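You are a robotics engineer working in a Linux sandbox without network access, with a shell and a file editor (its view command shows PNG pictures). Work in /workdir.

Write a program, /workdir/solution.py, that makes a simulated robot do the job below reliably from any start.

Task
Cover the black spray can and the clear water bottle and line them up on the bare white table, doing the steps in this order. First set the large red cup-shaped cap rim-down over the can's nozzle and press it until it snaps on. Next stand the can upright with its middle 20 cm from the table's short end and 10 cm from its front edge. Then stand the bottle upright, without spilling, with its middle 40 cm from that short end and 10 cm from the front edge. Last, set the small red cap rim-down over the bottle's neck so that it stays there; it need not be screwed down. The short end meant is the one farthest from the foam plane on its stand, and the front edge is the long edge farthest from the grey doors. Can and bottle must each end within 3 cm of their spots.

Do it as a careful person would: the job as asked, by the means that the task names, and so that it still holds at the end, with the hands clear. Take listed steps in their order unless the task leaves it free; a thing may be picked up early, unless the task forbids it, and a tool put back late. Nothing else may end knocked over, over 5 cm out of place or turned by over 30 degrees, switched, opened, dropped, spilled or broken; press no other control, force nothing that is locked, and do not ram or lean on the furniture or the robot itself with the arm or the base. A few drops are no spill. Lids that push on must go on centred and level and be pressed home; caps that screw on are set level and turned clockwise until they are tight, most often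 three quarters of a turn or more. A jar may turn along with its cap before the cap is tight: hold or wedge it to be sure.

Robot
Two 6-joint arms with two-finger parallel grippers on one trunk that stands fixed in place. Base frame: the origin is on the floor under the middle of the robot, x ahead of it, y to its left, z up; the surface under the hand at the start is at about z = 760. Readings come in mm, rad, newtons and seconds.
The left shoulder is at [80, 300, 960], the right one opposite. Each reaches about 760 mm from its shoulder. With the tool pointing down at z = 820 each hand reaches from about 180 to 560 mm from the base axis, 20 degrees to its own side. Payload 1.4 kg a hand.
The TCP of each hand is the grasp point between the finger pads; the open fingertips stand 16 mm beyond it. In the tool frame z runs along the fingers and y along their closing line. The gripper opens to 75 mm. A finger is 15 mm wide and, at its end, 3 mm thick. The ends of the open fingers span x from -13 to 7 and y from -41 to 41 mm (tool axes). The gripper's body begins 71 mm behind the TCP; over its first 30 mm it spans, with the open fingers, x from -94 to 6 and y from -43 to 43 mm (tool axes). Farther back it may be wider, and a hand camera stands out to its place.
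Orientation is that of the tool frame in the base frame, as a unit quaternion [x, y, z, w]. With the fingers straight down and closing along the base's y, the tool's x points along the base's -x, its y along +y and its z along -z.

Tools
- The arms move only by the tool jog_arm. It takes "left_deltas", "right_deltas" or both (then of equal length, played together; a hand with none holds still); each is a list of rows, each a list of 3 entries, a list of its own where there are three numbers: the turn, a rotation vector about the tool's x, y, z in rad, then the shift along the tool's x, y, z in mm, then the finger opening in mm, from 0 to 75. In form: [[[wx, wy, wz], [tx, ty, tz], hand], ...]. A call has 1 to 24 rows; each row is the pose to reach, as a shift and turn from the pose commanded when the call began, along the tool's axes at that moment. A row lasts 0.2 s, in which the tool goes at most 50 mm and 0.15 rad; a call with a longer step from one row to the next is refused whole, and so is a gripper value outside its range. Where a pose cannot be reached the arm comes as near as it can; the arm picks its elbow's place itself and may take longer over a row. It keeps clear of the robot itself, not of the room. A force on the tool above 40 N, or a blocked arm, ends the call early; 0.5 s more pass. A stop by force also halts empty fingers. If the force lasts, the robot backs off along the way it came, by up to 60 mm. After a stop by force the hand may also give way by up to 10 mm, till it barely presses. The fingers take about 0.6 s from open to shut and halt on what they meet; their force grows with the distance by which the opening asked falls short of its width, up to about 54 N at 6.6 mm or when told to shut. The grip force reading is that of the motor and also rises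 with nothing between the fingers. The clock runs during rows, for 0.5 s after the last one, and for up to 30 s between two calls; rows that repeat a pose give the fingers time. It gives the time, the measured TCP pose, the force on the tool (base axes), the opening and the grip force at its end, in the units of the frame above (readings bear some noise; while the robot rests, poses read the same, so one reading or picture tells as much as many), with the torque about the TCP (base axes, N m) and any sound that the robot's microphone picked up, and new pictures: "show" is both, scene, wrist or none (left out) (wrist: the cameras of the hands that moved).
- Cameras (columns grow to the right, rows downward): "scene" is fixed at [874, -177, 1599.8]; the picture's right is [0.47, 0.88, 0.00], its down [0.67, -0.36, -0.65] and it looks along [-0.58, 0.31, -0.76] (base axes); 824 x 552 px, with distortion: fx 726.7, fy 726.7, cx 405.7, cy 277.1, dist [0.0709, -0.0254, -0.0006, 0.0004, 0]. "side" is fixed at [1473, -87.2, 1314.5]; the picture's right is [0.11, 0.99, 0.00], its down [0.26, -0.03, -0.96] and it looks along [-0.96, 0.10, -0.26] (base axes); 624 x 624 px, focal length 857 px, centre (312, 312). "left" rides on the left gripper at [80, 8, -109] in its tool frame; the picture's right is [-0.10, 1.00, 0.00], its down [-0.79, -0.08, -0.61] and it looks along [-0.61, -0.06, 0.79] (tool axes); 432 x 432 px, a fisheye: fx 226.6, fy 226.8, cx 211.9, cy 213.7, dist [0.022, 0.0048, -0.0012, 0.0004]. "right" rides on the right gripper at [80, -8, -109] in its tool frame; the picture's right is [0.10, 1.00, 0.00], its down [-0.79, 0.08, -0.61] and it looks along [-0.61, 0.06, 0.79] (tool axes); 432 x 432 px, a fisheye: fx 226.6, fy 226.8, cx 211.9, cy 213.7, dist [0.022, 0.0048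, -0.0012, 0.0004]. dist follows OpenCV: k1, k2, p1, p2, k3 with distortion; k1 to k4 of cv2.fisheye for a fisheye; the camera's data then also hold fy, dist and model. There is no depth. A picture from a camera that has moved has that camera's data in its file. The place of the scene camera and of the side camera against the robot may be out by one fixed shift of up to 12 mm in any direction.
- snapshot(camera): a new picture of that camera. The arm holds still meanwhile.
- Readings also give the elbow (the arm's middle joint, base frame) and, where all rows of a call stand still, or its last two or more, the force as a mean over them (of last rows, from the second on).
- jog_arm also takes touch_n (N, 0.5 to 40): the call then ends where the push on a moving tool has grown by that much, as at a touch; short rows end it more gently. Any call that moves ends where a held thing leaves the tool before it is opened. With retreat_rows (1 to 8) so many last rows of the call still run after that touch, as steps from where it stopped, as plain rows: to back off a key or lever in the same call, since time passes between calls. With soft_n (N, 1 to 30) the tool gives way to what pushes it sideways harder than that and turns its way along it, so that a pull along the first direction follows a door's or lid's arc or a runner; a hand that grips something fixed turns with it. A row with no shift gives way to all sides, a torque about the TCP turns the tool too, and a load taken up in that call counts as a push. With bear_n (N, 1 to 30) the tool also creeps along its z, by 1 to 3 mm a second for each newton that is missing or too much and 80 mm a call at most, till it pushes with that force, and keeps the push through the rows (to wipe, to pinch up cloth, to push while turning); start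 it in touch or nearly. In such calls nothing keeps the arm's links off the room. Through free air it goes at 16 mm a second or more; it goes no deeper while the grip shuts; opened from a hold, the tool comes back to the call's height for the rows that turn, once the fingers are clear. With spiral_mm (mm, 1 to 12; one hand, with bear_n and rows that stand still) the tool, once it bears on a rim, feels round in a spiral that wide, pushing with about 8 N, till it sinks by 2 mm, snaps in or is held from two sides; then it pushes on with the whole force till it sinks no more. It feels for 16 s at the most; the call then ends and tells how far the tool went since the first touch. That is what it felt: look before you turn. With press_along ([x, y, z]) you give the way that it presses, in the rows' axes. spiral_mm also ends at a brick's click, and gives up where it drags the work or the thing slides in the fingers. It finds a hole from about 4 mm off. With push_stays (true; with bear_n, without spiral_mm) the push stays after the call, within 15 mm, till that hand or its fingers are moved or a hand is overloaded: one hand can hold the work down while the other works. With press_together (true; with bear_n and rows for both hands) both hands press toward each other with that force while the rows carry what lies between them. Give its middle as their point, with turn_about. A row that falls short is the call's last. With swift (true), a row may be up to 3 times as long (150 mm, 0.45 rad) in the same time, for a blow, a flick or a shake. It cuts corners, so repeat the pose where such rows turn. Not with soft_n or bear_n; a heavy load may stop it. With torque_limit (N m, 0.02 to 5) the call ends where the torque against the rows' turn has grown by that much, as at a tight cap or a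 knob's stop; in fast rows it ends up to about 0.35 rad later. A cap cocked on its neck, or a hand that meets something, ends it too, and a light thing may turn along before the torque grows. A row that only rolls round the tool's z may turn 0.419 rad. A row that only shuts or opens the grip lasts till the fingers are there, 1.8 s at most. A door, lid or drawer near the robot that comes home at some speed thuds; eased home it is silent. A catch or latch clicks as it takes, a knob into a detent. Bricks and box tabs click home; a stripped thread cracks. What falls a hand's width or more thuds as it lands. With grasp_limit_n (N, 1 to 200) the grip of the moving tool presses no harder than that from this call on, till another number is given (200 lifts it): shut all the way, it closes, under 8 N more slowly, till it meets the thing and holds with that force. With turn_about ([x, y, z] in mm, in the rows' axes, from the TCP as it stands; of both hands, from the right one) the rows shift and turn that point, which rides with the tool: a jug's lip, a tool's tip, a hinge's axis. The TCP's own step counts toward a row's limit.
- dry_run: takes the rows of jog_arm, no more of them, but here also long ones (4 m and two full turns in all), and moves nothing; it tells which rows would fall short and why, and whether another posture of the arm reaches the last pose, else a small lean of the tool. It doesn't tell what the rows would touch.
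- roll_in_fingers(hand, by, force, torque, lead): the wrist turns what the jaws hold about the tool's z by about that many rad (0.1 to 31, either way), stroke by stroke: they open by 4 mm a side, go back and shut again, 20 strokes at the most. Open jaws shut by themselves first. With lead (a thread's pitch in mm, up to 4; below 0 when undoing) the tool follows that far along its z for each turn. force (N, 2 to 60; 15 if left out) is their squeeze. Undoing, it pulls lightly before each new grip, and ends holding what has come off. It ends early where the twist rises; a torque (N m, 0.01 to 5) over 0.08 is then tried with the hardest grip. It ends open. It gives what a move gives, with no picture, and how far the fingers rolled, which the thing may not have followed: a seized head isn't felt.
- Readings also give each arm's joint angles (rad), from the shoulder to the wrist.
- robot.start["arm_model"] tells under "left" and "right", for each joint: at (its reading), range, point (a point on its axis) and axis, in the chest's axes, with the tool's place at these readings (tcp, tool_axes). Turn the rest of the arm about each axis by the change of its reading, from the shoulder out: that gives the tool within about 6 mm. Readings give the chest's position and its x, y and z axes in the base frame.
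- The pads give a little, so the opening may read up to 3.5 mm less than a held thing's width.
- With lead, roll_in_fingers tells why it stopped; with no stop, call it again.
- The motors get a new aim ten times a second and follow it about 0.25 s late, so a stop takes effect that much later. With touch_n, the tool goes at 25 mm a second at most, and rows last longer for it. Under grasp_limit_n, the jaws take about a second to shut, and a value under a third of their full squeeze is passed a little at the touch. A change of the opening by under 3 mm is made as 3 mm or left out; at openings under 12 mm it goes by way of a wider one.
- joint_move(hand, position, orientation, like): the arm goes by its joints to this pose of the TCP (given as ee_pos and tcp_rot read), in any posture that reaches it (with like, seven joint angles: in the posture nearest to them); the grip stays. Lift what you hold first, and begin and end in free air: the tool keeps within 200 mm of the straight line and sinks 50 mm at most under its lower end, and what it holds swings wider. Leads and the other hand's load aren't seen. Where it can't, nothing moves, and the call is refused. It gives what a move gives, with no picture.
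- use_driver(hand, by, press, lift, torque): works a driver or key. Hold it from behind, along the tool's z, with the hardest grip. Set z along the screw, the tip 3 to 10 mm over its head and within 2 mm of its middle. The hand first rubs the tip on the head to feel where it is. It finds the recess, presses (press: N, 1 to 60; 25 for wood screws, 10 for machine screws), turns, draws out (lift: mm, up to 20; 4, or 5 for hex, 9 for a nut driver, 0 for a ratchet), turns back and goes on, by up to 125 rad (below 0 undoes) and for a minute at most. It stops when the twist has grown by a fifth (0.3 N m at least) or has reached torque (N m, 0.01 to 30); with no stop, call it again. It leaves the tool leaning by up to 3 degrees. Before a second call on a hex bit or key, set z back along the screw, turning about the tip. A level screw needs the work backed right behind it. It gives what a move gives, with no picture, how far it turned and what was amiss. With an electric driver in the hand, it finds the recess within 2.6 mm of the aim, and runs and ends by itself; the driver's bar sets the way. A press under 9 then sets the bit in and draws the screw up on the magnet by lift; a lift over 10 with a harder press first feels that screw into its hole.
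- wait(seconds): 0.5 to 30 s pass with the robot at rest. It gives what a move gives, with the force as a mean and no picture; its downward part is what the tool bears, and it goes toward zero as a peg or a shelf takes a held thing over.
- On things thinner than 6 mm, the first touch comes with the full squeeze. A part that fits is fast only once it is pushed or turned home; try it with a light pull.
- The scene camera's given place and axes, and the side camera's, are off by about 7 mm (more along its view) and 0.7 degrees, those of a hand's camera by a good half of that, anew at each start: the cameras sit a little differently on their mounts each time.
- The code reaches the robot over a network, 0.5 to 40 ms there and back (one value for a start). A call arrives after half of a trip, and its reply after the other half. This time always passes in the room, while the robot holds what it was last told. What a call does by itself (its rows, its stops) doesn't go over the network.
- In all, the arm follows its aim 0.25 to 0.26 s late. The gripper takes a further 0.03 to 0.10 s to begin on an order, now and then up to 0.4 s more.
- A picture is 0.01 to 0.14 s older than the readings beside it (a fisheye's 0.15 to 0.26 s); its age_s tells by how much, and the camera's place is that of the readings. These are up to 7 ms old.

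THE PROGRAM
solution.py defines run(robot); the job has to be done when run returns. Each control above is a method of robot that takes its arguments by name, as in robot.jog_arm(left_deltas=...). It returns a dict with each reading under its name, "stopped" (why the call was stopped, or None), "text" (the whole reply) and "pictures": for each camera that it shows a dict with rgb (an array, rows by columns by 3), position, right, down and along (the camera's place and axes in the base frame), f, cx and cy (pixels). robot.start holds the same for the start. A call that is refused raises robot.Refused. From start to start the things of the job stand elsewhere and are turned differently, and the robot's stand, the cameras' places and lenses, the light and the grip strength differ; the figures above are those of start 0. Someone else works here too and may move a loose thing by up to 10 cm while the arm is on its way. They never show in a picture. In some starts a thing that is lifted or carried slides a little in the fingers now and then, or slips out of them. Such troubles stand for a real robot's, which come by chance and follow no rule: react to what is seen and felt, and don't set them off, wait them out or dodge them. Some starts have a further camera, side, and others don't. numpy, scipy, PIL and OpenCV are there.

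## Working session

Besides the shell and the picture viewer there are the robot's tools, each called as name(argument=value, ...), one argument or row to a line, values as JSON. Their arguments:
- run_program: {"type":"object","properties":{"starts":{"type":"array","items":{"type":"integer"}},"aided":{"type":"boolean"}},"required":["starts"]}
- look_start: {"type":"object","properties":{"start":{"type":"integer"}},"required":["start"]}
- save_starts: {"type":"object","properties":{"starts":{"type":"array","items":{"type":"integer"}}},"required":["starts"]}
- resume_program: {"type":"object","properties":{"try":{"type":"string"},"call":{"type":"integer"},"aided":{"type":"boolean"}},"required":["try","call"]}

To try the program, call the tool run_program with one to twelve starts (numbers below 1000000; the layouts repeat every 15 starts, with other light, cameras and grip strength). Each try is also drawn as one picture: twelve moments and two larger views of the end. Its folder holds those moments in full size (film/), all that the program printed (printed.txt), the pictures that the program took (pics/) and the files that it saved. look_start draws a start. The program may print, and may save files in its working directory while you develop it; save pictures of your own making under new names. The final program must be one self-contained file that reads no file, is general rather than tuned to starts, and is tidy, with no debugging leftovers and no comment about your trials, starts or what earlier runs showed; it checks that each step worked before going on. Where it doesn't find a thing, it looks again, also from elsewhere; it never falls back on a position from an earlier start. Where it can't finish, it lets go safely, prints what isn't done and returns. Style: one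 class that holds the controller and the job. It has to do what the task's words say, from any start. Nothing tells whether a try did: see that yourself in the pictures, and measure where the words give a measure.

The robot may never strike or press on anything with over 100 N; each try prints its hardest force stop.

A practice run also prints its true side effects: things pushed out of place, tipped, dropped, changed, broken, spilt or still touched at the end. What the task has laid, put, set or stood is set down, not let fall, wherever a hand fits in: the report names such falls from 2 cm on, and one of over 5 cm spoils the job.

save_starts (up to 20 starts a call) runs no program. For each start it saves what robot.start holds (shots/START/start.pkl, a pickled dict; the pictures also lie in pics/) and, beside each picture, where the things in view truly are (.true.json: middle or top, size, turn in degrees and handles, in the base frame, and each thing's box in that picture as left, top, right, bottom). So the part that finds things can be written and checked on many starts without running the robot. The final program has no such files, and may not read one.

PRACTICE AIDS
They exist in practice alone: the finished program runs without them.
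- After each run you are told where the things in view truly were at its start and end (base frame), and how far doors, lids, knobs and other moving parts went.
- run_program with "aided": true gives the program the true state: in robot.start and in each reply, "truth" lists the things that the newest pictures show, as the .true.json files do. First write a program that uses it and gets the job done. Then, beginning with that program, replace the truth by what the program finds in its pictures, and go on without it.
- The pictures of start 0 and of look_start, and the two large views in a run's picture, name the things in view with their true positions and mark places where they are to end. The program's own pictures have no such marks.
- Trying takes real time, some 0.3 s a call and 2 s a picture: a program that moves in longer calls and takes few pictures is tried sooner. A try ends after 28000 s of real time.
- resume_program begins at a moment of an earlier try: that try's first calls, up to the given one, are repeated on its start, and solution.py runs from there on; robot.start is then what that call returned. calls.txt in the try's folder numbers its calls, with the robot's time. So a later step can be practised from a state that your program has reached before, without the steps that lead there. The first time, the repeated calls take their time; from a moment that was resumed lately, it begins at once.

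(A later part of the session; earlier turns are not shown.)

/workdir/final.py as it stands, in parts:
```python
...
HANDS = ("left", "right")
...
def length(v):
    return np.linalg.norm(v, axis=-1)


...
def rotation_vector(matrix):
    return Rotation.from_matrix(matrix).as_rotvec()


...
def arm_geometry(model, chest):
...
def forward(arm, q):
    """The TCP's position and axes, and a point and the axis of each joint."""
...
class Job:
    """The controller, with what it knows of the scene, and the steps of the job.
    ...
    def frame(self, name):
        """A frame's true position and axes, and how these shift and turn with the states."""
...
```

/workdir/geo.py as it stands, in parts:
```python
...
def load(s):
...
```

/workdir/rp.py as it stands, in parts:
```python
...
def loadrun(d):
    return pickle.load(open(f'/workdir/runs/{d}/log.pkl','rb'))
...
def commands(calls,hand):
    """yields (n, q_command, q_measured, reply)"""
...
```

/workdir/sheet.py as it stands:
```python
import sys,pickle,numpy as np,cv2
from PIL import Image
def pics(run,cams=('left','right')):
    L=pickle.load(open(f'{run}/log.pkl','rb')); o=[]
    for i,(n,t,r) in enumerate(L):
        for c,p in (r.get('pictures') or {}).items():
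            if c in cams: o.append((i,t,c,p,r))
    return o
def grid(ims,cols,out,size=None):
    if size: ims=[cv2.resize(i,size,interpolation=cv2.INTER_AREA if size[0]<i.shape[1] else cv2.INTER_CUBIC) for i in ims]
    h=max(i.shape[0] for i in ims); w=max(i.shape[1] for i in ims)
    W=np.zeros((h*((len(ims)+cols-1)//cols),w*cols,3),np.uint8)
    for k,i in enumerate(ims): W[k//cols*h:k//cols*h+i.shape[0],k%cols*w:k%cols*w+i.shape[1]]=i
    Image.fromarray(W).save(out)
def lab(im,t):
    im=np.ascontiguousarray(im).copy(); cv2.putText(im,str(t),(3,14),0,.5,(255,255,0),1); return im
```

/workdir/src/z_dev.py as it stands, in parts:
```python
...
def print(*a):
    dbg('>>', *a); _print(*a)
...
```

run_program(
  starts=[1,2,3,5,10,11],
  aided=true,
)

```text
start 1: the program ran to its end; ended at 239 s after 209 calls; force stops 0; side effects: none; picture: runs/015_start1/film.png
truly, at the start (base frame, mm): spray can middle [518.0, -170.0, 849.0], turned 10.0 degrees; water bottle middle [658.0, -241.0, 881.0], turned -101.0 degrees; lid middle [470.0, -368.0, 771.0], turned -90.0 degrees; glue spreader middle [610.0, -378.0, 762.0], turned -94.0 degrees; lid middle [510.0, 22.0, 786.0], turned -90.0 degrees; tablet leg middle [686.0, -539.0, 806.0], turned to -0.1 degrees (shut -45.0, open 0.0); tablet middle [686.0, -578.0, 826.0], turned 0.0 degrees
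truly, at the end (base frame, mm): spray can middle [411.0, 149.0, 849.0], turned 46.0 degrees; work table top [875.0, -563.0, 760.0], turned -90.0 degrees; water bottle middle [406.0, -53.0, 881.0], turned -70.0 degrees; lid middle [406.0, -53.0, 998.0], turned -44.0 degrees; lid middle [411.0, 149.0, 933.0], turned -73.0 degrees
truly, parts that move: tablet leg turns from -45 (shut) to 0 (open) degrees: -0.1 at the start, -0.1 to -0.1 on the way, -0.1 at the end
Done.

start 2: the program ran to its end; ended at 209 s after 195 calls; force stops 0; side effects: none; picture: runs/015_start2/film.png
truly, at the start (base frame, mm): spray can middle [558.0, 204.0, 849.0], turned 106.0 degrees; work table top [925.0, -563.0, 760.0], turned -90.0 degrees; water bottle middle [405.0, -93.0, 881.0], turned -138.0 degrees; lid middle [383.0, -190.0, 771.0], turned -90.0 degrees; lid middle [423.0, 200.0, 786.0], turned -90.0 degrees; glue spreader middle [523.0, -200.0, 762.0], turned -94.0 degrees; tablet leg middle [736.0, -539.0, 806.0], turned to -0.1 degrees (shut -45.0, open 0.0); tablet middle [736.0, -578.0, 826.0], turned 0.0 degrees
truly, at the end (base frame, mm): spray can middle [456.0, 153.0, 849.0], turned 96.0 degrees; work table top [925.0, -563.0, 760.0], turned -90.0 degrees; water bottle middle [459.0, -53.0, 881.0], turned -137.0 degrees; lid middle [459.0, -53.0, 998.0], turned -93.0 degrees; lid middle [456.0, 153.0, 933.0], turned -110.0 degrees; glue spreader middle [523.0, -200.0, 762.0], turned -94.0 degrees
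truly, parts that move: tablet leg turns from -45 (shut) to 0 (open) degrees: -0.1 at the start, -0.1 to -0.1 on the way, -0.1 at the end
Done.

start 3: the program ran to its end; ended at 259 s after 237 calls; force stops 0; side effects: none; picture: runs/015_start3/film.png
truly, at the start (base frame, mm): spray can middle [556.0, 62.0, 849.0], turned 106.0 degrees; work table top [725.0, -613.0, 760.0], turned -90.0 degrees; water bottle middle [615.0, -159.0, 881.0], turned 52.0 degrees; lid middle [397.0, -240.0, 771.0], turned -90.0 degrees; lid middle [437.0, 150.0, 786.0], turned -90.0 degrees; glue spreader middle [537.0, -250.0, 762.0], turned -94.0 degrees; tablet leg middle [536.0, -589.0, 806.0], turned to -0.1 degrees (shut -45.0, open 0.0); tablet middle [536.0, -628.0, 826.0], turned 0.0 degrees
truly, at the end (base frame, mm): spray can middle [256.0, 105.0, 849.0], turned 72.0 degrees; work table top [725.0, -613.0, 760.0], turned -90.0 degrees; water bottle middle [255.0, -101.0, 881.0], turned 99.0 degrees; lid middle [255.0, -101.0, 998.0], turned -69.0 degrees; lid middle [256.0, 105.0, 933.0], turned -112.0 degrees; glue spreader middle [537.0, -250.0, 762.0], turned -94.0 degrees
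truly, parts that move: tablet leg turns from -45 (shut) to 0 (open) degrees: -0.1 at the start, -0.1 to -0.1 on the way, -0.1 at the end; tablet wake button slides from 0 (shut) to 2 (open) mm: -0 at the start, -0 to -0 on the way, -0 at the end
Done.

start 5: the program ran to its end; ended at 524 s after 421 calls; force stops 0; side effects: water bottle/cap is still touched; picture: runs/015_start5/film.png
truly, at the start (base frame, mm): spray can middle [670.0, 121.0, 849.0], turned -137.0 degrees; work table top [825.0, -513.0, 760.0], turned -90.0 degrees; water bottle middle [693.0, 5.0, 881.0], turned 93.0 degrees; lid middle [549.0, -140.0, 771.0], turned -90.0 degrees; lid middle [589.0, 250.0, 786.0], turned -90.0 degrees; tablet leg middle [636.0, -489.0, 806.0], turned to -0.1 degrees (shut -45.0, open 0.0); tablet middle [636.0, -528.0, 826.0], turned 0.0 degrees; glue spreader middle [689.0, -150.0, 762.0], turned -94.0 degrees
truly, at the end (base frame, mm): spray can middle [355.0, 202.0, 849.0], turned -136.0 degrees; work table top [825.0, -513.0, 760.0], turned -90.0 degrees; water bottle middle [354.0, -6.0, 881.0], turned 120.0 degrees; lid middle [353.0, -6.0, 1022.0], turned -63.0 degrees; lid middle [355.0, 202.0, 933.0], turned -103.0 degrees
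truly, parts that move: tablet leg turns from -45 (shut) to 0 (open) degrees: -0.1 at the start, -0.1 to -0.1 on the way, -0.1 at the end
Starting this step again: right arm: stopped in row 14 (right hand): the arm was blocked; the commanded pose is now the measured one
Starting this step again: right arm: stopped in row 3 (right hand): the arm was blocked; the commanded pose is now the measured one
Starting this step again: right arm: stopped in row 3 (right hand): the arm was blocked; the commanded pose is now the measured one
Starting this step again: right arm: stopped in row 3 (right hand): the arm was blocked; the commanded pose is now the measured one
Starting this step again: right arm: stopped in row 3 (right hand): the arm was blocked; the commanded pose is now the measured one
Starting this step again: right arm: stopped in row 3 (right hand): the arm was blocked; the commanded pose is now the measured one
Starting this step again: right arm: stopped in row 3 (right hand): the arm was blocked; the commanded pose is now the measured one
Starting this step again: right arm: stopped in row 4 (right hand): the arm was blocked; the commanded pose is now the measured one
Starting this step again: right arm: stopped in row 3 (right hand): the arm was blocked; the commanded pose is now the measured one
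Starting this step again: right arm: stopped in row 3 (right hand): the arm was blocked; the commanded pose is now the measured one
LIMIT

start 10: the program ran to its end; ended at 274 s after 228 calls; force stops 0; side effects: none; picture: runs/015_start10/film.png
truly, at the start (base frame, mm): spray can middle [662.0, 57.0, 849.0], turned 104.0 degrees; work table top [875.0, -613.0, 760.0], turned -90.0 degrees; water bottle middle [637.0, -40.0, 881.0], turned -91.0 degrees; lid middle [633.0, -240.0, 771.0], turned -90.0 degrees; lid middle [673.0, 150.0, 786.0], turned -90.0 degrees; glue spreader middle [773.0, -250.0, 762.0], turned -94.0 degrees; tablet leg middle [686.0, -589.0, 806.0], turned to -0.1 degrees (shut -45.0, open 0.0); tablet middle [686.0, -628.0, 826.0], turned 0.0 degrees
truly, at the end (base frame, mm): spray can middle [407.0, 104.0, 849.0], turned 127.0 degrees; work table top [875.0, -613.0, 760.0], turned -90.0 degrees; water bottle middle [406.0, -100.0, 881.0], turned -85.0 degrees; lid middle [406.0, -100.0, 998.0], turned -68.0 degrees; lid middle [407.0, 104.0, 933.0], turned -136.0 degrees
truly, parts that move: tablet leg turns from -45 (shut) to 0 (open) degrees: -0.1 at the start, -0.1 to -0.1 on the way, -0.1 at the end
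Done.

start 11: the program ran to its end; ended at 295 s after 267 calls; force stops 0; side effects: none; picture: runs/015_start11/film.png
truly, at the start (base frame, mm): spray can middle [373.0, 253.0, 849.0], turned -96.0 degrees; work table top [825.0, -563.0, 760.0], turned -90.0 degrees; water bottle middle [493.0, 75.0, 881.0], turned 165.0 degrees; lid middle [420.0, -80.0, 771.0], turned -90.0 degrees; lid middle [460.0, 310.0, 786.0], turned -90.0 degrees; glue spreader middle [560.0, -90.0, 762.0], turned -94.0 degrees; tablet leg middle [636.0, -539.0, 806.0], turned to -0.1 degrees (shut -45.0, open 0.0); tablet middle [636.0, -578.0, 826.0], turned 0.0 degrees
truly, at the end (base frame, mm): spray can middle [357.0, 154.0, 849.0], turned -99.0 degrees; work table top [825.0, -563.0, 760.0], turned -90.0 degrees; water bottle middle [358.0, -54.0, 881.0], turned 164.0 degrees; lid middle [358.0, -54.0, 998.0], turned -83.0 degrees; lid middle [357.0, 154.0, 933.0], turned -118.0 degrees; glue spreader middle [560.0, -90.0, 762.0], turned -94.0 degrees
truly, parts that move: tablet leg turns from -45 (shut) to 0 (open) degrees: -0.1 at the start, -0.1 to -0.1 on the way, -0.1 at the end; tablet wake button slides from 0 (shut) to 2 (open) mm: -0 at the start, -0 to -0 on the way, -0 at the end
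Done.
```

```bash
cd /workdir && cat > lg.sh <<'EOF'
# short view of logs: drops plain looks and settles
for d in "$@"; do echo "== $d"; grep -vE '^ +0 +0   find|  settle|  lowering|  centred' runs/$d/log.txt | awk '!/  look/ || /T([2-9]|[1-9][0-9])/ || /NONE/' | cut -c1-150; done
EOF
sh lg.sh 015_start1 015_start2 015_start3
```

```text
== 015_start1
  8    11 PICK big cap right [510.  20. 797.  35.   0.  25.] -> [ 517. -172.  944.   16.    0.   25.] cost 2.42
 27    36 picked w 59.20 miss [-0.4  0.3  0.8]
 33    44   look ri big<z201.9 t6.8>[ 0.  -0.8 -2.8]T2 sma? can bot
 38    50   look ri big<z185.2 t8.5>[-0.4 -1.9 -0.6]T9 sma can bot
 63    78   press -3.00 off [-0.9  0.5  1.3]
 64    80   press -7.00 off [-0.7 -0.   1. ]
 65    81 HEARD/STOP snap None
 65    81   press -11.00 off [-0.6  0.1  0.1]
 66    83 RELEASE big cap [ 517.2 -170.4  907.3] felt 0.44
 73    90 PICK can right [ 516. -172.  938.   16.    0.   40.] -> [409. 148. 937.  52.   0.  40.] cost 1.55
 86   106 picked w 64.00 miss [1.8 1.  1.6]
108   128 RELEASE can [410.7 148.9 759.6] felt 0.22
116   137 PICK bottle right [ 658. -242.  995.    6.    0.   50.] -> [410. -50. 995.  35.   0.  50.] cost 3.01
128   152 picked w 27.80 miss [ 0.1  0.3 -1.1]
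145   170 RELEASE bottle [409.2 -50.2 759.9] felt 0.04
153   177 PICK small cap right [ 467. -368.  781.   -9.    0.   30.] -> [ 403.  -55. 1009.   35.    0.   30.] cost 0.45
163   190 picked w 33.80 miss [ 1.2 -0.9  0.6]
170   204 observer [ 343.   32. 1078.  -60.   -0.   65.]
180   211   lowered 4 0.71 2.61
187   217   lowered -5 0.92 -5.55
189   217   look le+ri sma<z237.5 t2.7>[ 0.4 -0.  -0.5]T2 can bot
198   228   press -1.50 off [-0.5 -0.8  3.2]
199   229 RELEASE small cap [406.8 -53.2 991.8] felt -0.34
209   239 >> Done.
209   239 cpu 14.13 pics 71
== 015_start2
  8    12 PICK big cap left [421. 200. 797.  -1.   0.  25.] -> [556. 205. 944. -11.   0.  25.] cost 2.61
 18    25 picked w 60.20 miss [1.2 0.3 0.6]
 25    34   find can False [556.9 204.6 760. ]
 32    38   find can False [556.  205.3 759.9]
 46    49   press -3.00 off [0.1 0.7 0. ]
 47    51   press -7.00 off [0.4 0.3 0.3]
 48    52   press -11.00 off [ 0.5 -0.6  0.3]
 49    54 HEARD/STOP snap None
 49    54   press -14.00 off [ 0.2 -0.5 -0.7]
 50    56 RELEASE big cap [555.7 204.8 905.6] felt 0.12
 57    63 PICK can left [555. 205. 937. -11.   0.  35.] -> [458. 150. 937. -21.   0.  35.] cost 1.13
 65    73 picked w 65.10 miss [-0.2 -0.5  0.5]
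 82    90 RELEASE can [455.1 152.6 760.5] felt 1.37
 85    94   find small cap False [ 382.5 -190.4  760. ]
 90    96 PICK bottle right [404. -93. 995.  31.   0.  50.] -> [460. -50. 995.  32.   0.  50.] cost 2.84
105   114 picked w 27.50 miss [0.6 0.2 0.3]
117   126 RELEASE bottle [463.7 -49.5 761.1] felt -0.07
125   133 PICK small cap right [ 380. -192.  781.   34.    0.   30.] -> [ 455.  -54. 1010.   32.    0.   30.] cost 0.92
134   146 picked w 33.80 miss [1.3 0.1 0.3]
142   159 observer [ 381.   31. 1075.  -50.   -0.   65.]
152   167   lowered 4 2.15 -0.29
173   187   lowered -5 0.35 -5.20
184   198   press -1.50 off [-0.7 -0.5  0.6]
185   199 RELEASE small cap [458.8 -52.7 988.2] felt 0.14
195   209 >> Done.
195   209 cpu 16.48 pics 73
== 015_start3
  8    11 PICK can left [555.  61. 890. -26.   0.  55.] -> [318.  41. 890. -60.   0.  55.] cost 3.25
 22    34 picked w 65.00 miss [0.9 0.1 0.2]
 31    42   find bottle False [ 613.3 -159.8  760.1]
 34    46   find bottle False [ 613.5 -159.8  760.1]
 42    55 RELEASE can [316.9  40.5 760.6] felt -0.10
 50    62 PICK big cap left [436. 150. 797. -22.   0.  20.] -> [316.  43. 944. -45.   0.  20.] cost 1.39
 60    76 picked w 60.20 miss [ 0.1 -0.5  0.5]
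 63    78   find bottle False [ 613.7 -160.6  760.2]
 67    85   find can False [316.4  42.  760.1]
 67    85   look le big<z202.1 t0.9>[-0.7  0.6 -2.4]T9 sma? can? bot[-1.4 -1.5  0.7]
 71    85   look sc+si+le+ri big<z204.1 t6.9>[ 0.4 -0.3 -0.6]T9 sma can bot[-1.3 -1.4  0.7]
 73    89   find can False [316.4  42.3 760.2]
 73    89   look le big<z182.9 t3.6>[0.7 0.1 0.4]T4 sma? can? bot[-1.2 -1.3  0.7]
 77    89   look sc+si+le+ri big<z182.1 t3.7>[-0.1 -0.3 -0.4]T4 sma can bot[-1.2 -1.3  0.7]
 88   101   press -3.00 off [-0.2 -0.6  0.4]
 89   102   press -7.00 off [ 0.2 -0.6  0.4]
 90   104 HEARD/STOP snap None
 90   104   press -11.00 off [-0.3 -0.8 -0.6]
 91   106 RELEASE big cap [316.2  42.4 906.6] felt 0.22
 98   112 PICK can left [315.  43. 938. -45.   0.  30.] -> [258. 103. 938. -45.   0.  30.] cost 0.92
100   116   find bottle False [ 613.8 -160.4  760.2]
111   128 picked w 65.00 miss [ 0.1 -0.1  0. ]
116   132   find bottle False [ 614.2 -160.2  760.3]
125   141 RELEASE can [256.1 103.  760.6] felt 1.14
128   145   find bottle False [ 614.4 -160.2  760.3]
133   148 PICK bottle right [ 614. -160.  995.   14.    0.   50.] -> [258. -99. 995.  60.   0.  50.] cost 2.78
146   164 picked w 28.00 miss [ 0.9  0.3 -0.4]
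166   186 RELEASE bottle [ 257.  -101.9  759. ] felt 0.85
175   194 PICK small cap right [ 393. -242.  782.   25.    0.   25.] -> [ 252. -104. 1010.   46.    0.   25.] cost 0.66
185   208 picked w 34.20 miss [ 1.1 -0.   0.2]
188   209   find bottle False [ 254.3 -101.4  760.2]
191   217   find bottle False [ 254.3 -101.4  760.2]
197   223 observer [ 221.   56. 1106.  -80.   -0.   55.]
204   227   lowered 4 1.54 2.16
214   236   look le+ri sma<z244.5 t1.6>[-0.5 -0.1 -0.5]T2 can bot
220   241   look le+ri sma<z244.5 t1.5>[-0.3 -0.2 -0.5]T2 can bot
221   242   lowered -5 0.60 -4.64
223   242   look le+ri sma<z238.4 t2.8>[ 0.2 -0.6 -0.6]T3 can bot
225   246   press -1.50 off [-0.4 -0.3 -0.7]
226   247 RELEASE small cap [ 253.5 -101.4  987.2] felt 0.39
237   259 >> Done.
237   259 cpu 23.89 pics 98
```

```bash
cd /workdir && sh lg.sh 015_start5 | sed -n '/PICK bottle/,$p' | grep -v '>>' | head -60; cat > t3.py <<'EOF'
exec(open('rp.py').read())
np.set_printoptions(precision=1,suppress=True,linewidth=190,formatter={'float':'{:6.1f}'.format})
rows=[]
for run in sys.argv[1:]:
  calls,snaps=loadrun(run)
  for h in HANDS:
    st=calls[0][2]; arm=arm_geometry(st['arm_model'][h],np.array(st['chest position'])); pq=None
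    for n,c,q,r in commands(calls,h):
        qq=pq if r['stopped'] else q
        (pc,Rc,_,_),(p,R,_,_)=forward(arm,c),forward(arm,qq)
        if length(pc-p)>88 or r['stopped']: print(run[4:],n,len(calls[n][1].get(h+'_deltas',[])),'off %.1f %.3f'%(length(pc-p),length(rotation_vector(Rc@R.T))),'lag',((c-qq)*1e3)[1:4],'z %.1f'%p[2],r[h+'_ft_force'],'S' if r['stopped'] else '')
        pq=q
EOF
python t3.py 015_start5 014_start4 015_start1 015_start10
```

```text
128   153 PICK bottle right [691.   3. 995.  26.   0.  70.] -> [359.  -1. 995.  30.   0.  70.] cost 5.60
139   173 picked w 27.90 miss [-0.   0.1 -2.6]
140   177 HEARD/STOP None stopped in row 14 (right hand): the arm was blocked; the commanded pose is now the measured one
159   200 RELEASE bottle [676.7  -1.6 761.8] felt 0.24
166   208 PICK bottle right [677.  -2. 995.  26.   0.  70.] -> [359.  -1. 995.  30.   0.  70.] cost 5.05
182   232 picked w 27.90 miss [-0.4  0.7 -1.8]
184   237 HEARD/STOP None stopped in row 3 (right hand): the arm was blocked; the commanded pose is now the measured one
201   257 HEARD/STOP None stopped in row 3 (right hand): the arm was blocked; the commanded pose is now the measured one
217   275 HEARD/STOP None stopped in row 3 (right hand): the arm was blocked; the commanded pose is now the measured one
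232   292 HEARD/STOP None stopped in row 3 (right hand): the arm was blocked; the commanded pose is now the measured one
248   311 HEARD/STOP None stopped in row 3 (right hand): the arm was blocked; the commanded pose is now the measured one
257   322 HEARD/STOP None stopped in row 3 (right hand): the arm was blocked; the commanded pose is now the measured one
266   334 HEARD/STOP None stopped in row 4 (right hand): the arm was blocked; the commanded pose is now the measured one
285   358 RELEASE bottle [642.6 -14.1 759.9] felt -0.31
292   365 PICK bottle right [640. -17. 995.  26.   0.  60.] -> [359.  -1. 995.  45.   0.  60.] cost 3.77
307   387 picked w 27.90 miss [-0.5 -0.  -0.4]
309   392 HEARD/STOP None stopped in row 3 (right hand): the arm was blocked; the commanded pose is now the measured one
327   413 HEARD/STOP None stopped in row 3 (right hand): the arm was blocked; the commanded pose is now the measured one
343   433 RELEASE bottle [614.3 -25.2 760. ] felt 0.26
350   440 PICK bottle right [612. -26. 995.  26.   0.  55.] -> [360.  -1. 995.  45.   0.  55.] cost 3.25
367   461 picked w 27.90 miss [-0.8  0.6 -1.7]
385   482 RELEASE bottle [354.   -3.8 759.4] felt 1.00
393   488 PICK small cap right [ 544. -142.  781.   18.    0.   30.] -> [ 351.   -9. 1009.   45.    0.   30.] cost 0.50
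408   508 picked w 33.80 miss [-1.2  0.1 -1. ]
415   521 observer [ 292.   79. 1079.  -60.   -0.   65.]
421   524 cpu 37.10 pics 99
start5 140 14 off 94.1 0.215 lag [ -33.0 -120.0  -62.5] z 1005.4 [-0.3, 0.1, 0.0] S
start5 184 3 off 79.6 0.208 lag [ -39.6  -57.5 -110.3] z 1015.6 [-1.2, -0.8, -1.3] S
start5 201 3 off 67.4 0.196 lag [ -31.1  -36.3 -128.5] z 1007.8 [-0.6, -0.3, -0.5] S
start5 217 3 off 65.2 0.198 lag [ -38.9  -14.9 -143.5] z 1007.5 [-1.0, 0.0, 0.0] S
start5 232 3 off 64.0 0.170 lag [ -32.2  -48.6  -89.1] z 1008.0 [-0.6, -0.7, 0.2] S
start5 248 3 off 65.2 0.176 lag [ -43.9  -30.6 -100.9] z 1007.7 [-0.7, -0.7, -0.7] S
start5 257 3 off 72.3 0.189 lag [ -62.7  -17.6 -108.1] z 1007.8 [-1.0, -0.6, -0.1] S
start5 266 4 off 68.9 0.193 lag [ -48.4  -24.7 -119.9] z 1007.3 [-0.2, -0.6, -1.1] S
start5 309 3 off 71.3 0.208 lag [ -56.0  -11.3 -140.4] z 1026.9 [-1.0, 0.3, -1.0] S
start5 327 3 off 72.1 0.201 lag [ -51.7  -34.4 -114.5] z 1007.5 [-0.5, -0.7, -1.4] S
start4 142 14 off 101.0 0.249 lag [ -65.4  -55.2 -127.8] z 982.4 [-1.1, -1.5, -8.7] 
start4 143 3 off 100.0 0.249 lag [ -61.9  -56.8 -130.0] z 982.4 [-4.3, -2.7, -2.1] S
start4 180 14 off 99.2 0.246 lag [ -60.5  -68.0 -117.5] z 985.2 [3.9, 1.5, -9.7] 
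start4 181 3 off 99.6 0.248 lag [ -66.0  -57.3 -124.9] z 985.0 [1.8, -0.3, -8.1] 
start4 182 3 off 107.2 0.256 lag [ -75.1  -65.6 -115.1] z 985.0 [-11.5, -4.3, -3.0] S
start4 198 3 off 89.2 0.232 lag [ -69.4  -25.8 -136.9] z 982.9 [7.0, 2.4, -5.7] 
start4 199 3 off 92.7 0.237 lag [ -71.1  -32.2 -133.7] z 983.2 [4.6, 1.5, -6.1] 
start4 200 3 off 95.0 0.240 lag [ -72.0  -37.2 -131.0] z 983.3 [6.9, 1.7, -7.1] 
start4 220 14 off 91.8 0.241 lag [ -56.2  -50.8 -134.2] z 988.7 [1.8, -0.1, -6.4] 
start4 221 3 off 93.9 0.246 lag [ -65.9  -38.3 -141.8] z 988.8 [2.1, 0.7, -7.0] 
start4 222 3 off 99.9 0.251 lag [ -72.8  -45.6 -132.6] z 988.7 [-0.2, -0.5, -7.2] 
start4 223 3 off 100.7 0.251 lag [ -71.5  -51.7 -127.7] z 993.6 [2.7, -1.0, -7.4] 
start4 224 3 off 102.9 0.254 lag [ -73.9  -54.1 -125.6] z 993.5 [2.5, 0.8, -8.2] 
start4 225 3 off 101.9 0.258 lag [ -77.1  -40.1 -141.1] z 997.3 [3.7, 1.3, -7.9] 
```

```bash
cd /workdir && cat > t3.py <<'EOF'
exec(open('rp.py').read())
np.set_printoptions(precision=1,suppress=True,linewidth=190,formatter={'float':'{:6.1f}'.format})
run,h=sys.argv[1:3]; R_=list(map(int,sys.argv[3:]))
calls,snaps=loadrun(run)
st=calls[0][2]; arm=arm_geometry(st['arm_model'][h],np.array(st['chest position']))
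for n,c,q,r in commands(calls,h):
    if any(a<=n<=b for a,b in zip(R_[::2],R_[1::2])):
        (pc,Rc,_,_),(p,R,_,_)=forward(arm,c),forward(arm,q)
        print(n,len(calls[n][1].get(h+'_deltas',[])),'%.1f'%r['t'],'off %.1f %.3f'%(length(pc-p),length(rotation_vector(Rc@R.T))),'lag',((c-q)*1e3)[1:4],'p',p,'pc',pc,r[h+'_ft_force'],r[h+'_grip_width'],'S' if r['stopped'] else '')
EOF
python t3.py 015_start5 right 138 141 182 203 307 310 367 372;  sed -n '/^18[0-9]/p;/^19[0-9]/p' runs/015_start5/log.txt | cut -c1-150
```

```text
138 3 171.9 off 7.3 0.016 lag [   7.6    1.2    7.0] p [ 696.9   11.8 1007.6] pc [ 696.1   12.0 1000.3] [1.7, 0.8, 1.1] 56.1 
139 3 173.4 off 5.2 0.009 lag [   5.9    2.0    0.6] p [ 696.6   11.1 1005.4] pc [ 696.1   12.0 1000.3] [-5.8, -2.4, -0.3] 27.9 
140 14 177.3 off 94.1 0.258 lag [ -52.6  -44.6 -161.0] p [ 692.6    9.5 1005.9] pc [ 704.4   15.7 1099.1] [-0.3, 0.1, 0.0] 27.9 S
141 0 178.0 off 0.4 0.002 lag [  -1.1    1.8   -2.3] p [ 692.5    9.5 1005.5] pc [ 692.6    9.5 1005.9] [0.4, 0.9, -0.3] 27.9 
182 3 231.8 off 5.5 0.007 lag [   6.5    5.5   -7.3] p [ 681.9    3.8 1005.8] pc [ 682.9    3.0 1000.4] [-6.8, -2.2, 0.5] 27.9 
183 14 235.2 off 81.8 0.216 lag [ -44.7  -48.8 -122.8] p [ 682.5    2.1 1015.6] pc [ 692.3    7.2 1096.6] [-7.4, -3.0, -8.7] 27.9 
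184 3 236.8 off 89.2 0.249 lag [ -44.5  -50.3 -153.7] p [ 678.1    1.3 1006.5] pc [ 692.0    8.1 1094.4] [-1.2, -0.8, -1.3] 28.2 S
185 0 237.6 off 0.5 0.003 lag [   0.9    0.5   -4.3] p [ 677.6    1.1 1006.4] pc [ 678.1    1.3 1006.5] [4.9, 2.2, 1.4] 27.9 
186 4 238.9 off 11.9 0.017 lag [ -24.4   10.7   -2.6] p [ 669.4   -2.1 1006.9] pc [ 667.7   -4.0 1018.6] [7.9, 4.5, 1.0] 27.9 
187 3 240.1 off 17.3 0.024 lag [ -29.1    3.1    2.5] p [ 668.5   -3.6 1007.3] pc [ 666.7   -5.2 1024.4] [6.0, 3.3, -1.9] 27.9 
188 3 241.2 off 22.2 0.030 lag [ -29.0  -12.3   12.0] p [ 667.4   -4.2 1007.5] pc [ 666.2   -5.4 1029.7] [5.4, 3.4, -3.0] 27.9 
189 3 242.3 off 25.4 0.038 lag [ -30.2  -16.1    8.9] p [ 667.1   -4.4 1007.4] pc [ 666.5   -5.2 1032.8] [-0.1, 0.7, -3.9] 27.9 
190 3 243.4 off 29.8 0.056 lag [ -30.6  -17.4   -7.6] p [ 666.3   -5.1 1007.9] pc [ 667.3   -4.6 1037.6] [0.6, 0.1, -3.9] 27.9 
191 4 244.8 off 37.8 0.080 lag [ -34.5  -21.1  -24.4] p [ 666.1   -4.9 1008.2] pc [ 668.8   -3.5 1045.9] [-1.4, 0.5, -5.6] 27.9 
192 4 246.1 off 46.2 0.112 lag [ -39.3  -18.0  -54.1] p [ 665.6   -5.3 1008.5] pc [ 670.3   -2.6 1054.4] [1.9, 0.8, -5.6] 27.9 
193 4 247.5 off 56.9 0.147 lag [ -45.3  -18.4  -82.5] p [ 665.7   -5.2 1008.7] pc [ 672.3   -1.4 1065.1] [2.7, 1.1, -4.1] 27.9 
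195 4 248.9 off 39.4 0.106 lag [ -12.6  -39.4  -54.2] p [ 664.9   -5.6 1006.5] pc [ 674.2   -1.4 1044.5] [-8.5, -2.9, -5.6] 27.9 
196 3 250.1 off 43.5 0.124 lag [ -14.8  -34.7  -75.0] p [ 666.0   -5.5 1006.9] pc [ 676.7   -0.4 1048.7] [-8.9, -4.5, -5.6] 27.9 
197 4 251.4 off 49.3 0.146 lag [ -16.8  -33.6  -96.1] p [ 666.3   -5.4 1007.4] pc [ 678.5    0.6 1054.7] [-1.2, -0.2, -2.8] 27.9 
198 4 252.7 off 55.4 0.167 lag [ -21.0  -31.8 -114.3] p [ 667.0   -5.2 1007.5] pc [ 680.2    1.6 1060.9] [-4.1, -1.0, -4.4] 27.9 
199 4 254.1 off 60.9 0.179 lag [ -25.4  -35.3 -118.3] p [ 667.9   -3.9 1007.7] pc [ 681.2    2.3 1066.8] [-2.3, -0.9, -4.1] 27.9 
200 3 255.2 off 64.1 0.187 lag [ -28.2  -35.7 -123.3] p [ 667.9   -3.8 1007.8] pc [ 681.6    2.1 1070.1] [-4.7, -1.9, -3.9] 27.9 
201 3 256.8 off 69.8 0.203 lag [ -34.8  -33.1 -135.3] p [ 667.5   -3.6 1005.4] pc [ 681.9    1.9 1073.5] [-0.6, -0.3, -0.5] 27.9 S
202 0 257.6 off 0.4 0.003 lag [   1.0   -5.0    7.0] p [ 667.6   -3.3 1005.2] pc [ 667.5   -3.6 1005.4] [-0.9, -1.3, 0.5] 27.9 
203 4 258.9 off 10.6 0.016 lag [ -15.9   -0.9    1.3] p [ 666.2   -3.3 1006.0] pc [ 665.4   -3.5 1016.6] [4.3, 1.1, -0.5] 27.9 
307 3 387.3 off 7.7 0.009 lag [   7.9    9.9   -9.4] p [ 643.7   -9.9 1005.4] pc [ 643.6   -8.8  997.8] [0.8, 0.3, 0.9] 27.9 
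308 13 390.4 off 72.1 0.209 lag [ -52.6  -19.1 -137.1] p [ 645.9   -9.3 1026.9] pc [ 658.0   -2.2 1097.6] [-5.9, -2.7, -8.8] 27.9 
309 3 392.1 off 93.8 0.283 lag [ -66.2  -21.0 -195.6] p [ 637.7  -13.7 1006.0] pc [ 657.5   -2.4 1097.0] [-1.0, 0.3, -1.0] 27.6 S
310 0 392.8 off 1.9 0.007 lag [   0.2   -1.3   -6.0] p [ 636.7  -14.3 1004.5] pc [ 637.7  -13.7 1006.0] [-2.7, -0.7, -0.3] 27.9 
367 3 461.1 off 5.4 0.006 lag [   8.0    3.4   -6.0] p [ 616.9  -20.0 1003.1] pc [ 618.0  -20.2  997.8] [-4.4, -3.0, 0.4] 27.9 
368 12 464.0 off 70.8 0.202 lag [ -46.8  -41.1 -113.7] p [ 619.3  -20.3 1020.0] pc [ 634.3  -12.5 1088.7] [-5.4, -3.9, -8.6] 27.9 
369 3 465.2 off 68.6 0.193 lag [ -42.9  -46.2 -103.7] p [ 619.2  -19.7 1019.8] pc [ 633.6  -11.7 1086.4] [-0.5, 0.2, -6.6] 27.9 
372 13 468.6 off 66.4 0.207 lag [ -61.4  -19.4 -125.3] p [ 495.1   -5.2 1018.9] pc [ 507.5    5.8 1083.2] [6.0, 3.6, -4.9] 27.9 
180   229   look ri sma? can? bot[-1.4 -0.9  0.7]
182   232 picked w 27.90 miss [-0.4  0.7 -1.8]
184   237 HEARD/STOP None stopped in row 3 (right hand): the arm was blocked; the commanded pose is now the measured one
185   238 >> Starting this step again: right arm: stopped in row 3 (right hand): the arm was blocked; the commanded pose is now the measured one
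193   248   settle [ 663.   -9. 1003.   26.    0.   70.] miss 8.04 load 2.56
194   248   look ri sma? can? bot<z2.8 t1.0>[-1.5 -1.2  2.3]T1
```

```bash
cd /workdir && cat > t7.py <<'EOF'
exec(open('rp.py').read())
np.set_printoptions(precision=1,suppress=True,linewidth=190,formatter={'float':'{:6.1f}'.format})
for run in sys.argv[1:]:
  calls,snaps=loadrun(run)
  for h in HANDS:
    st=calls[0][2]; arm=arm_geometry(st['arm_model'][h],np.array(st['chest position'])); pq=None
    for n,c,q,r in commands(calls,h):
        qq=pq if r['stopped'] else q
        (pc,Rc,_,_),(p,R,_,_)=forward(arm,c),forward(arm,qq)
        if length(pc-p)>60 or r['stopped']:
            s=[s for s in snaps if s[0]<=n][-1]; j=Job.__new__(Job); vars(j).update(pickle.loads(s[2])); j.arms[h].q=qq; j.arms[h].load=6; pt,Rt,_=j.frame(h)
            rr=pr if r['stopped'] else r
            print(run[9:],n,len(calls[n][1].get(h+'_deltas',[])),'off %.1f %.3f'%(length(pc-p),length(rotation_vector(Rc@R.T))),'true %.1f %.3f'%(length(pc-pt),length(rotation_vector(Rc@Rt.T))),'lag',((c-qq)*1e3)[1:4],rr[h+'_ft_force'],rr[h+'_wrist_torque'],'S' if r['stopped'] else '')
        pq=q; pr=r
EOF
python t7.py 015_start5 014_start4 015_start1 015_start10 | cut -c1-140; python - <<'EOF'
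import pickle
c,s=pickle.load(open('/workdir/runs/015_start5/log.pkl','rb')); print(c[184][2]['text'][:200]); print([ (k,v) for k,v in c[184][2].items() if k not in('text','truth','pictures') and not k.startswith('left')]); print(c[184][1]); print(c[183][2].keys())
EOF
```

```text
5 140 14 off 94.1 0.215 true 110.5 0.267 lag [ -33.0 -120.0  -62.5] [-5.8, -2.4, -0.3] [0.07, -0.06, -0.04] S
5 183 14 off 81.8 0.216 true 97.5 0.263 lag [ -44.7  -48.8 -122.8] [-7.4, -3.0, -8.7] [0.08, -0.15, -0.03] 
5 184 3 off 79.6 0.208 true 95.4 0.252 lag [ -39.6  -57.5 -110.3] [-7.4, -3.0, -8.7] [0.08, -0.15, -0.03] S
5 199 4 off 60.9 0.179 true 76.4 0.229 lag [ -25.4  -35.3 -118.3] [-2.3, -0.9, -4.1] [-0.06, 0.16, 0.02] 
5 200 3 off 64.1 0.187 true 79.6 0.236 lag [ -28.2  -35.7 -123.3] [-4.7, -1.9, -3.9] [-0.03, 0.08, 0.04] 
5 201 3 off 67.4 0.196 true 82.9 0.245 lag [ -31.1  -36.3 -128.5] [-4.7, -1.9, -3.9] [-0.03, 0.08, 0.04] S
5 216 4 off 60.3 0.182 true 75.6 0.228 lag [ -33.6  -18.8 -129.3] [-4.6, -2.3, -5.1] [-0.1, 0.02, 0.02] 
5 217 3 off 65.2 0.198 true 80.4 0.241 lag [ -38.9  -14.9 -143.5] [-4.6, -2.3, -5.1] [-0.1, 0.02, 0.02] S
5 225 3 off 64.3 0.170 true 79.2 0.217 lag [ -45.7  -27.8  -96.1] [7.6, 2.8, -2.3] [-0.02, 0.06, 0.01] 
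5 226 3 off 71.5 0.187 true 86.3 0.232 lag [ -52.5  -29.3 -105.1] [-1.3, -0.7, -6.6] [0.05, -0.23, 0.02] 
5 228 3 off 64.2 0.167 true 79.2 0.215 lag [ -41.4  -36.6  -88.7] [10.1, 4.5, -1.3] [-0.09, 0.12, 0.02] 
5 229 3 off 64.7 0.163 true 79.7 0.212 lag [ -38.8  -46.4  -77.8] [-3.0, -1.4, -6.8] [0.06, -0.24, -0.01] 
5 230 3 off 64.6 0.159 true 79.6 0.208 lag [ -36.2  -54.6  -67.6] [-2.3, -1.3, -6.6] [0.09, -0.27, -0.06] 
5 231 3 off 60.8 0.158 true 75.8 0.207 lag [ -33.1  -45.9  -78.9] [1.7, 0.6, -4.3] [0.0, -0.03, -0.01] 
5 232 3 off 64.0 0.170 true 79.0 0.218 lag [ -32.2  -48.6  -89.1] [1.7, 0.6, -4.3] [0.0, -0.03, -0.01] S
5 241 4 off 60.2 0.160 true 74.8 0.210 lag [ -46.0  -22.4  -91.3] [2.5, 0.7, -3.9] [-0.05, -0.08, 0.0] 
5 246 3 off 63.4 0.179 true 78.3 0.224 lag [ -41.3  -24.3 -112.8] [5.4, 3.0, -3.1] [-0.15, 0.08, 0.0] 
5 247 3 off 64.4 0.178 true 79.2 0.223 lag [ -42.4  -28.0 -106.8] [5.5, 4.0, -2.9] [-0.16, 0.16, 0.0] 
5 248 3 off 65.2 0.176 true 80.0 0.221 lag [ -43.9  -30.6 -100.9] [5.5, 4.0, -2.9] [-0.16, 0.16, 0.0] S
5 256 3 off 64.3 0.169 true 78.7 0.216 lag [ -53.8  -18.1  -97.0] [2.7, 2.6, -5.1] [0.06, -0.13, -0.03] 
5 257 3 off 72.3 0.189 true 86.6 0.234 lag [ -62.7  -17.6 -108.1] [2.7, 2.6, -5.1] [0.06, -0.13, -0.03] S
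5 266 4 off 68.9 0.193 true 83.3 0.238 lag [ -48.4  -24.7 -119.9] [6.0, 3.2, -3.1] [-0.05, 0.07, -0.05] S
5 283 3 off 61.5 0.185 true 76.0 0.233 lag [ -35.3  -23.5 -126.1] [-3.2, -2.3, -5.2] [-0.07, 0.17, 0.0] 
5 284 3 off 64.7 0.188 true 79.1 0.236 lag [ -38.0  -29.5 -120.0] [-1.6, -0.3, -6.1] [-0.09, 0.09, 0.01] 
5 308 13 off 72.1 0.209 true 86.0 0.252 lag [ -52.6  -19.1 -137.1] [-5.9, -2.7, -8.8] [0.04, -0.09, -0.03] 
5 309 3 off 71.3 0.208 true 85.3 0.251 lag [ -56.0  -11.3 -140.4] [-5.9, -2.7, -8.8] [0.04, -0.09, -0.03] S
5 318 5 off 62.8 0.178 true 76.3 0.223 lag [ -46.9  -26.4 -104.3] [0.8, 0.1, -6.5] [-0.01, -0.05, 0.04] 
5 323 3 off 63.6 0.186 true 77.2 0.227 lag [ -37.4  -34.5 -113.7] [3.4, 1.3, -2.8] [-0.16, 0.17, -0.03] 
5 324 3 off 66.3 0.191 true 80.0 0.231 lag [ -41.9  -34.7 -113.8] [3.7, 1.7, -4.0] [-0.05, -0.03, 0.0] 
5 325 3 off 68.3 0.194 true 81.9 0.234 lag [ -45.2  -34.9 -113.7] [-1.0, -0.1, -6.4] [-0.07, -0.02, -0.04] 
5 326 3 off 70.1 0.198 true 83.7 0.237 lag [ -48.4  -34.5 -114.1] [-3.0, -1.8, -7.7] [-0.03, -0.12, -0.05] 
5 327 3 off 72.1 0.201 true 85.5 0.241 lag [ -51.7  -34.4 -114.5] [-3.0, -1.8, -7.7] [-0.03, -0.12, -0.05] S
5 336 4 off 62.2 0.158 true 75.2 0.204 lag [ -59.0  -25.4  -73.7] [4.8, 2.3, -5.7] [0.08, -0.24, 0.04] 
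5 340 3 off 60.8 0.174 true 74.2 0.216 lag [ -38.5  -35.1  -99.9] [1.4, 1.4, -4.3] [-0.08, 0.01, 0.0] 
5 341 4 off 66.5 0.195 true 80.0 0.235 lag [ -39.3  -36.9 -118.8] [-5.5, -3.1, -8.3] [0.02, -0.07, -0.01] 
5 342 4 off 69.9 0.210 true 83.3 0.249 lag [ -44.6  -28.5 -136.3] [-6.5, -3.3, -8.0] [-0.05, -0.08, -0.04] 
5 368 12 off 70.8 0.202 true 83.7 0.244 lag [ -46.8  -41.1 -113.7] [-5.4, -3.9, -8.6] [0.03, -0.14, 0.02] 
5 369 3 off 68.6 0.193 true 81.6 0.235 lag [ -42.9  -46.2 -103.7] [-0.5, 0.2, -6.6] [0.02, -0.03, 0.0] 
5 372 13 off 66.4 0.207 true 79.2 0.252 lag [ -61.4  -19.4 -125.3] [6.0, 3.6, -4.9] [-0.03, 0.0, -0.07] 
4 92 4 off 62.2 0.219 true 55.0 0.154 lag [  67.6   60.3   91.1] [-1.5, 0.1, 14.0] [-0.06, 0.03, 0.0] 
4 142 14 off 101.0 0.249 true 91.9 0.210 lag [ -65.4  -55.2 -127.8] [-1.1, -1.5, -8.7] [0.09, -0.04, -0.03] 
4 143 3 off 100.0 0.249 true 91.0 0.212 lag [ -61.9  -56.8 -130.0] [-1.1, -1.5, -8.7] [0.09, -0.04, -0.03] S
4 152 4 off 67.1 0.167 true 59.1 0.147 lag [ -50.8  -25.0  -91.1] [-1.3, -1.1, -5.5] [0.09, -0.24, 0.02] 
4 156 4 off 67.0 0.194 true 60.3 0.164 lag [ -35.9  -24.2 -134.1] [-0.9, -0.6, -4.6] [-0.04, 0.11, -0.01] 
4 157 4 off 75.0 0.218 true 67.8 0.182 lag [ -41.6  -23.6 -152.4] [-2.0, -0.5, -5.0] [0.0, 0.15, -0.02] 
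4 158 4 off 80.9 0.225 true 73.3 0.189 lag [ -42.5  -37.8 -145.1] [2.0, -0.2, -5.1] [0.03, 0.06, 0.0] 
4 159 3 off 83.7 0.231 true 75.8 0.193 lag [ -48.0  -33.5 -149.7] [-9.1, -3.1, -7.9] [0.07, -0.02, -0.01] 
4 160 3 off 85.8 0.235 true 77.8 0.197 lag [ -51.1  -33.1 -150.9] [-6.2, -1.0, -6.7] [0.05, 0.0, -0.03] 
4 161 3 off 87.1 0.237 true 78.9 0.198 lag [ -54.0  -31.5 -151.3] [-7.2, -2.3, -7.6] [0.08, -0.01, 0.04] 
4 180 14 off 99.2 0.246 true 90.0 0.201 lag [ -60.5  -68.0 -117.5] [3.9, 1.5, -9.7] [0.07, -0.04, -0.01] 
4 181 3 off 99.6 0.248 true 90.3 0.204 lag [ -66.0  -57.3 -124.9] [1.8, -0.3, -8.1] [0.04, 0.0, 0.01] 
4 182 3 off 107.2 0.256 true 97.4 0.210 lag [ -75.1  -65.6 -115.1] [1.8, -0.3, -8.1] [0.04, 0.0, 0.01] S
4 189 5 off 66.0 0.177 true 58.4 0.144 lag [ -44.9  -27.0 -104.5] [1.8, -0.7, -4.5] [0.04, 0.01, 0.0] 
4 190 3 off 74.8 0.190 true 66.7 0.153 lag [ -46.6  -47.5  -95.7] [-5.5, -1.5, -7.5] [0.16, -0.03, 0.0] 
4 191 3 off 80.6 0.215 true 72.3 0.172 lag [ -57.9  -28.8 -127.9] [-6.3, -1.7, -8.5] [0.12, -0.11, 0.0] 
4 193 3 off 69.9 0.184 true 61.9 0.149 lag [ -49.2  -28.6 -105.8] [7.9, 2.9, -3.0] [-0.01, 0.2, -0.03] 
4 194 3 off 73.7 0.192 true 65.5 0.157 lag [ -50.8  -33.0 -108.7] [7.3, 2.7, -3.4] [0.03, 0.14, -0.04] 
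4 195 3 off 77.0 0.201 true 68.5 0.164 lag [ -55.3  -30.4 -115.1] [1.2, 0.7, -6.3] [0.11, -0.11, -0.03] 
4 196 3 off 80.7 0.210 true 72.1 0.171 lag [ -59.2  -30.3 -120.6] [3.4, 0.8, -5.3] [0.04, -0.04, -0.07] 
4 197 3 off 84.5 0.221 true 75.6 0.180 lag [ -67.2  -21.0 -132.9] [-1.7, 0.1, -7.8] [0.08, -0.11, 0.02] 
4 198 3 off 89.2 0.232 true 80.1 0.190 lag [ -69.4  -25.8 -136.9] [7.0, 2.4, -5.7] [0.07, 0.05, -0.02] 
4 199 3 off 92.7 0.237 true 83.5 0.195 lag [ -71.1  -32.2 -133.7] [4.6, 1.5, -6.1] [0.03, -0.03, -0.01] 
4 200 3 off 95.0 0.240 true 85.7 0.197 lag [ -72.0  -37.2 -131.0] [6.9, 1.7, -7.1] [0.07, -0.02, -0.03] 
4 220 14 off 91.8 0.241 true 82.5 0.194 lag [ -56.2  -50.8 -134.2] [1.8, -0.1, -6.4] [0.01, 0.07, -0.01] 
4 221 3 off 93.9 0.246 true 84.3 0.197 lag [ -65.9  -38.3 -141.8] [2.1, 0.7, -7.0] [0.07, 0.02, 0.0] 
4 222 3 off 99.9 0.251 true 89.8 0.202 lag [ -72.8  -45.6 -132.6] [-0.2, -0.5, -7.2] [0.06, -0.01, -0.04] 
4 223 3 off 100.7 0.251 true 90.4 0.202 lag [ -71.5  -51.7 -127.7] [2.7, -1.0, -7.4] [0.08, -0.04, -0.01] 
4 224 3 off 102.9 0.254 true 92.5 0.205 lag [ -73.9  -54.1 -125.6] [2.5, 0.8, -8.2] [0.05, -0.05, 0.02] 
4 225 3 off 101.9 0.258 true 91.5 0.209 lag [ -77.1  -40.1 -141.1] [3.7, 1.3, -7.9] [0.01, 0.02, -0.01] 
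4 228 12 off 82.8 0.239 true 73.6 0.174 lag [ -61.0  -34.9 -141.4] [5.4, 1.9, -6.7] [0.04, 0.06, -0.04] 
4 231 12 off 67.8 0.220 true 58.5 0.146 lag [ -49.4  -31.2 -137.0] [5.1, 2.9, -6.5] [0.04, 0.06, -0.02] 
1 129 11 off 68.6 0.194 true 73.2 0.210 lag [ -42.5  -56.3  -95.6] [-3.4, -0.4, -8.3] [0.04, -0.07, 0.03] 
1 130 3 off 60.9 0.179 true 65.6 0.195 lag [ -36.4  -45.2  -97.5] [-1.6, -0.6, -6.7] [-0.01, -0.05, 0.03] 
1 133 11 off 66.1 0.196 true 70.4 0.208 lag [ -57.6  -34.8 -103.4] [7.3, -0.6, -4.7] [0.01, 0.05, -0.01] 
10 94 5 off 61.2 0.212 true 58.8 0.243 lag [  57.9   45.7  105.3] [1.7, -0.3, 11.4] [0.04, 0.03, 0.01] 
10 95 5 off 76.0 0.264 true 73.6 0.291 lag [  73.7   57.6  129.0] [-0.6, 1.2, 12.7] [-0.14, 0.02, 0.0] 
10 143 12 off 75.8 0.206 true 79.3 0.204 lag [ -53.1  -39.1 -114.1] [3.0, 0.9, -6.7] [0.01, -0.03, 0.0] 
10 144 3 off 76.3 0.210 true 79.8 0.208 lag [ -50.2  -42.2 -118.1] [-3.4, -1.8, -7.7] [0.03, -0.04, 0.01] 
10 147 13 off 71.5 0.215 true 74.2 0.207 lag [ -56.6  -31.6 -126.6] [5.0, 1.6, -6.4] [0.0, 0.05, 0.0] 
t: 236.8
left_ee_pos: [312.4, 246.4, 1086.1]
left_tcp_rot: [0.091, 0.951, -0.018, 0.295]
left_ft_force: [-0.1, 0.7, 0.2]
left_mean force: [-0.15, -0.08, 0.21]
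left_wrist_torque: [0.02, 0.04, -0.02]
le
[('stopped', 'stopped in row 3 (right hand): the arm was blocked; the commanded pose is now the measured one'), ('t', 236.8), ('right_ee_pos', [678.1, 1.3, 1006.5]), ('right_tcp_rot', [-0.213, 0.798, 0.096, 0.555]), ('right_ft_force', [-1.2, -0.8, -1.3]), ('right_mean force', [-2.34, -1.06, -6.68]), ('right_wrist_torque', [-0.08, 0.11, 0.03]), ('right_grip_width', 28.2), ('right_finger_force', 59.7), ('right_joint angles', [0.466, 0.908, 0.0, 0.855, 0.182, 1.604, -0.077]), ('right_elbow', [264.1, -196.9, 1123.1]), ("right joints allow a turn about the tool's z of", [2.094, -1.92]), ('chest position', [-0.1, -0.1, 960.0]), ('chest axes', [[1.0, 0.0, 0.0], [0.0, 1.0, 0.0], [0.0, 0.0, 1.0]]), ('stops so far', 2), ('stopped in row 3 (right hand)', 'the arm was blocked; the commanded pose is now the measured one')]
{'right_deltas': [[[-0.0033905563320683054, 0.008697265460455395, 0.007505149299556751], [2.127249262552548, 1.0760653607574553, 0.35266058547576207], 0], [[-0.0033905563320683054, 0.008697265460455395, 0.007505149299556751], [2.127249262552548, 1.0760653607574553, 0.35266058547576207], 0], [[-0.0033905563320683054, 0.008697265460455395, 0.007505149299556751], [2.127249262552548, 1.0760653607574553, 0.35266058547576207], 0]]}
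dict_keys(['stopped', 'text', 't', 'left_ee_pos', 'left_tcp_rot', 'left_ft_force', 'left_mean force', 'left_wrist_torque', 'left_grip_width', 'left_finger_force', 'left_joint angles', 'left_elbow', 'right_ee_pos', 'right_tcp_rot', 'right_ft_force', 'right_mean force', 'right_wrist_torque', 'right_grip_width', 'right_finger_force', 'right_joint angles', 'right_elbow', "right joints allow a turn about the tool's z of", 'chest position', 'chest axes', 'stops so far', 'truth', 'pictures'])
```

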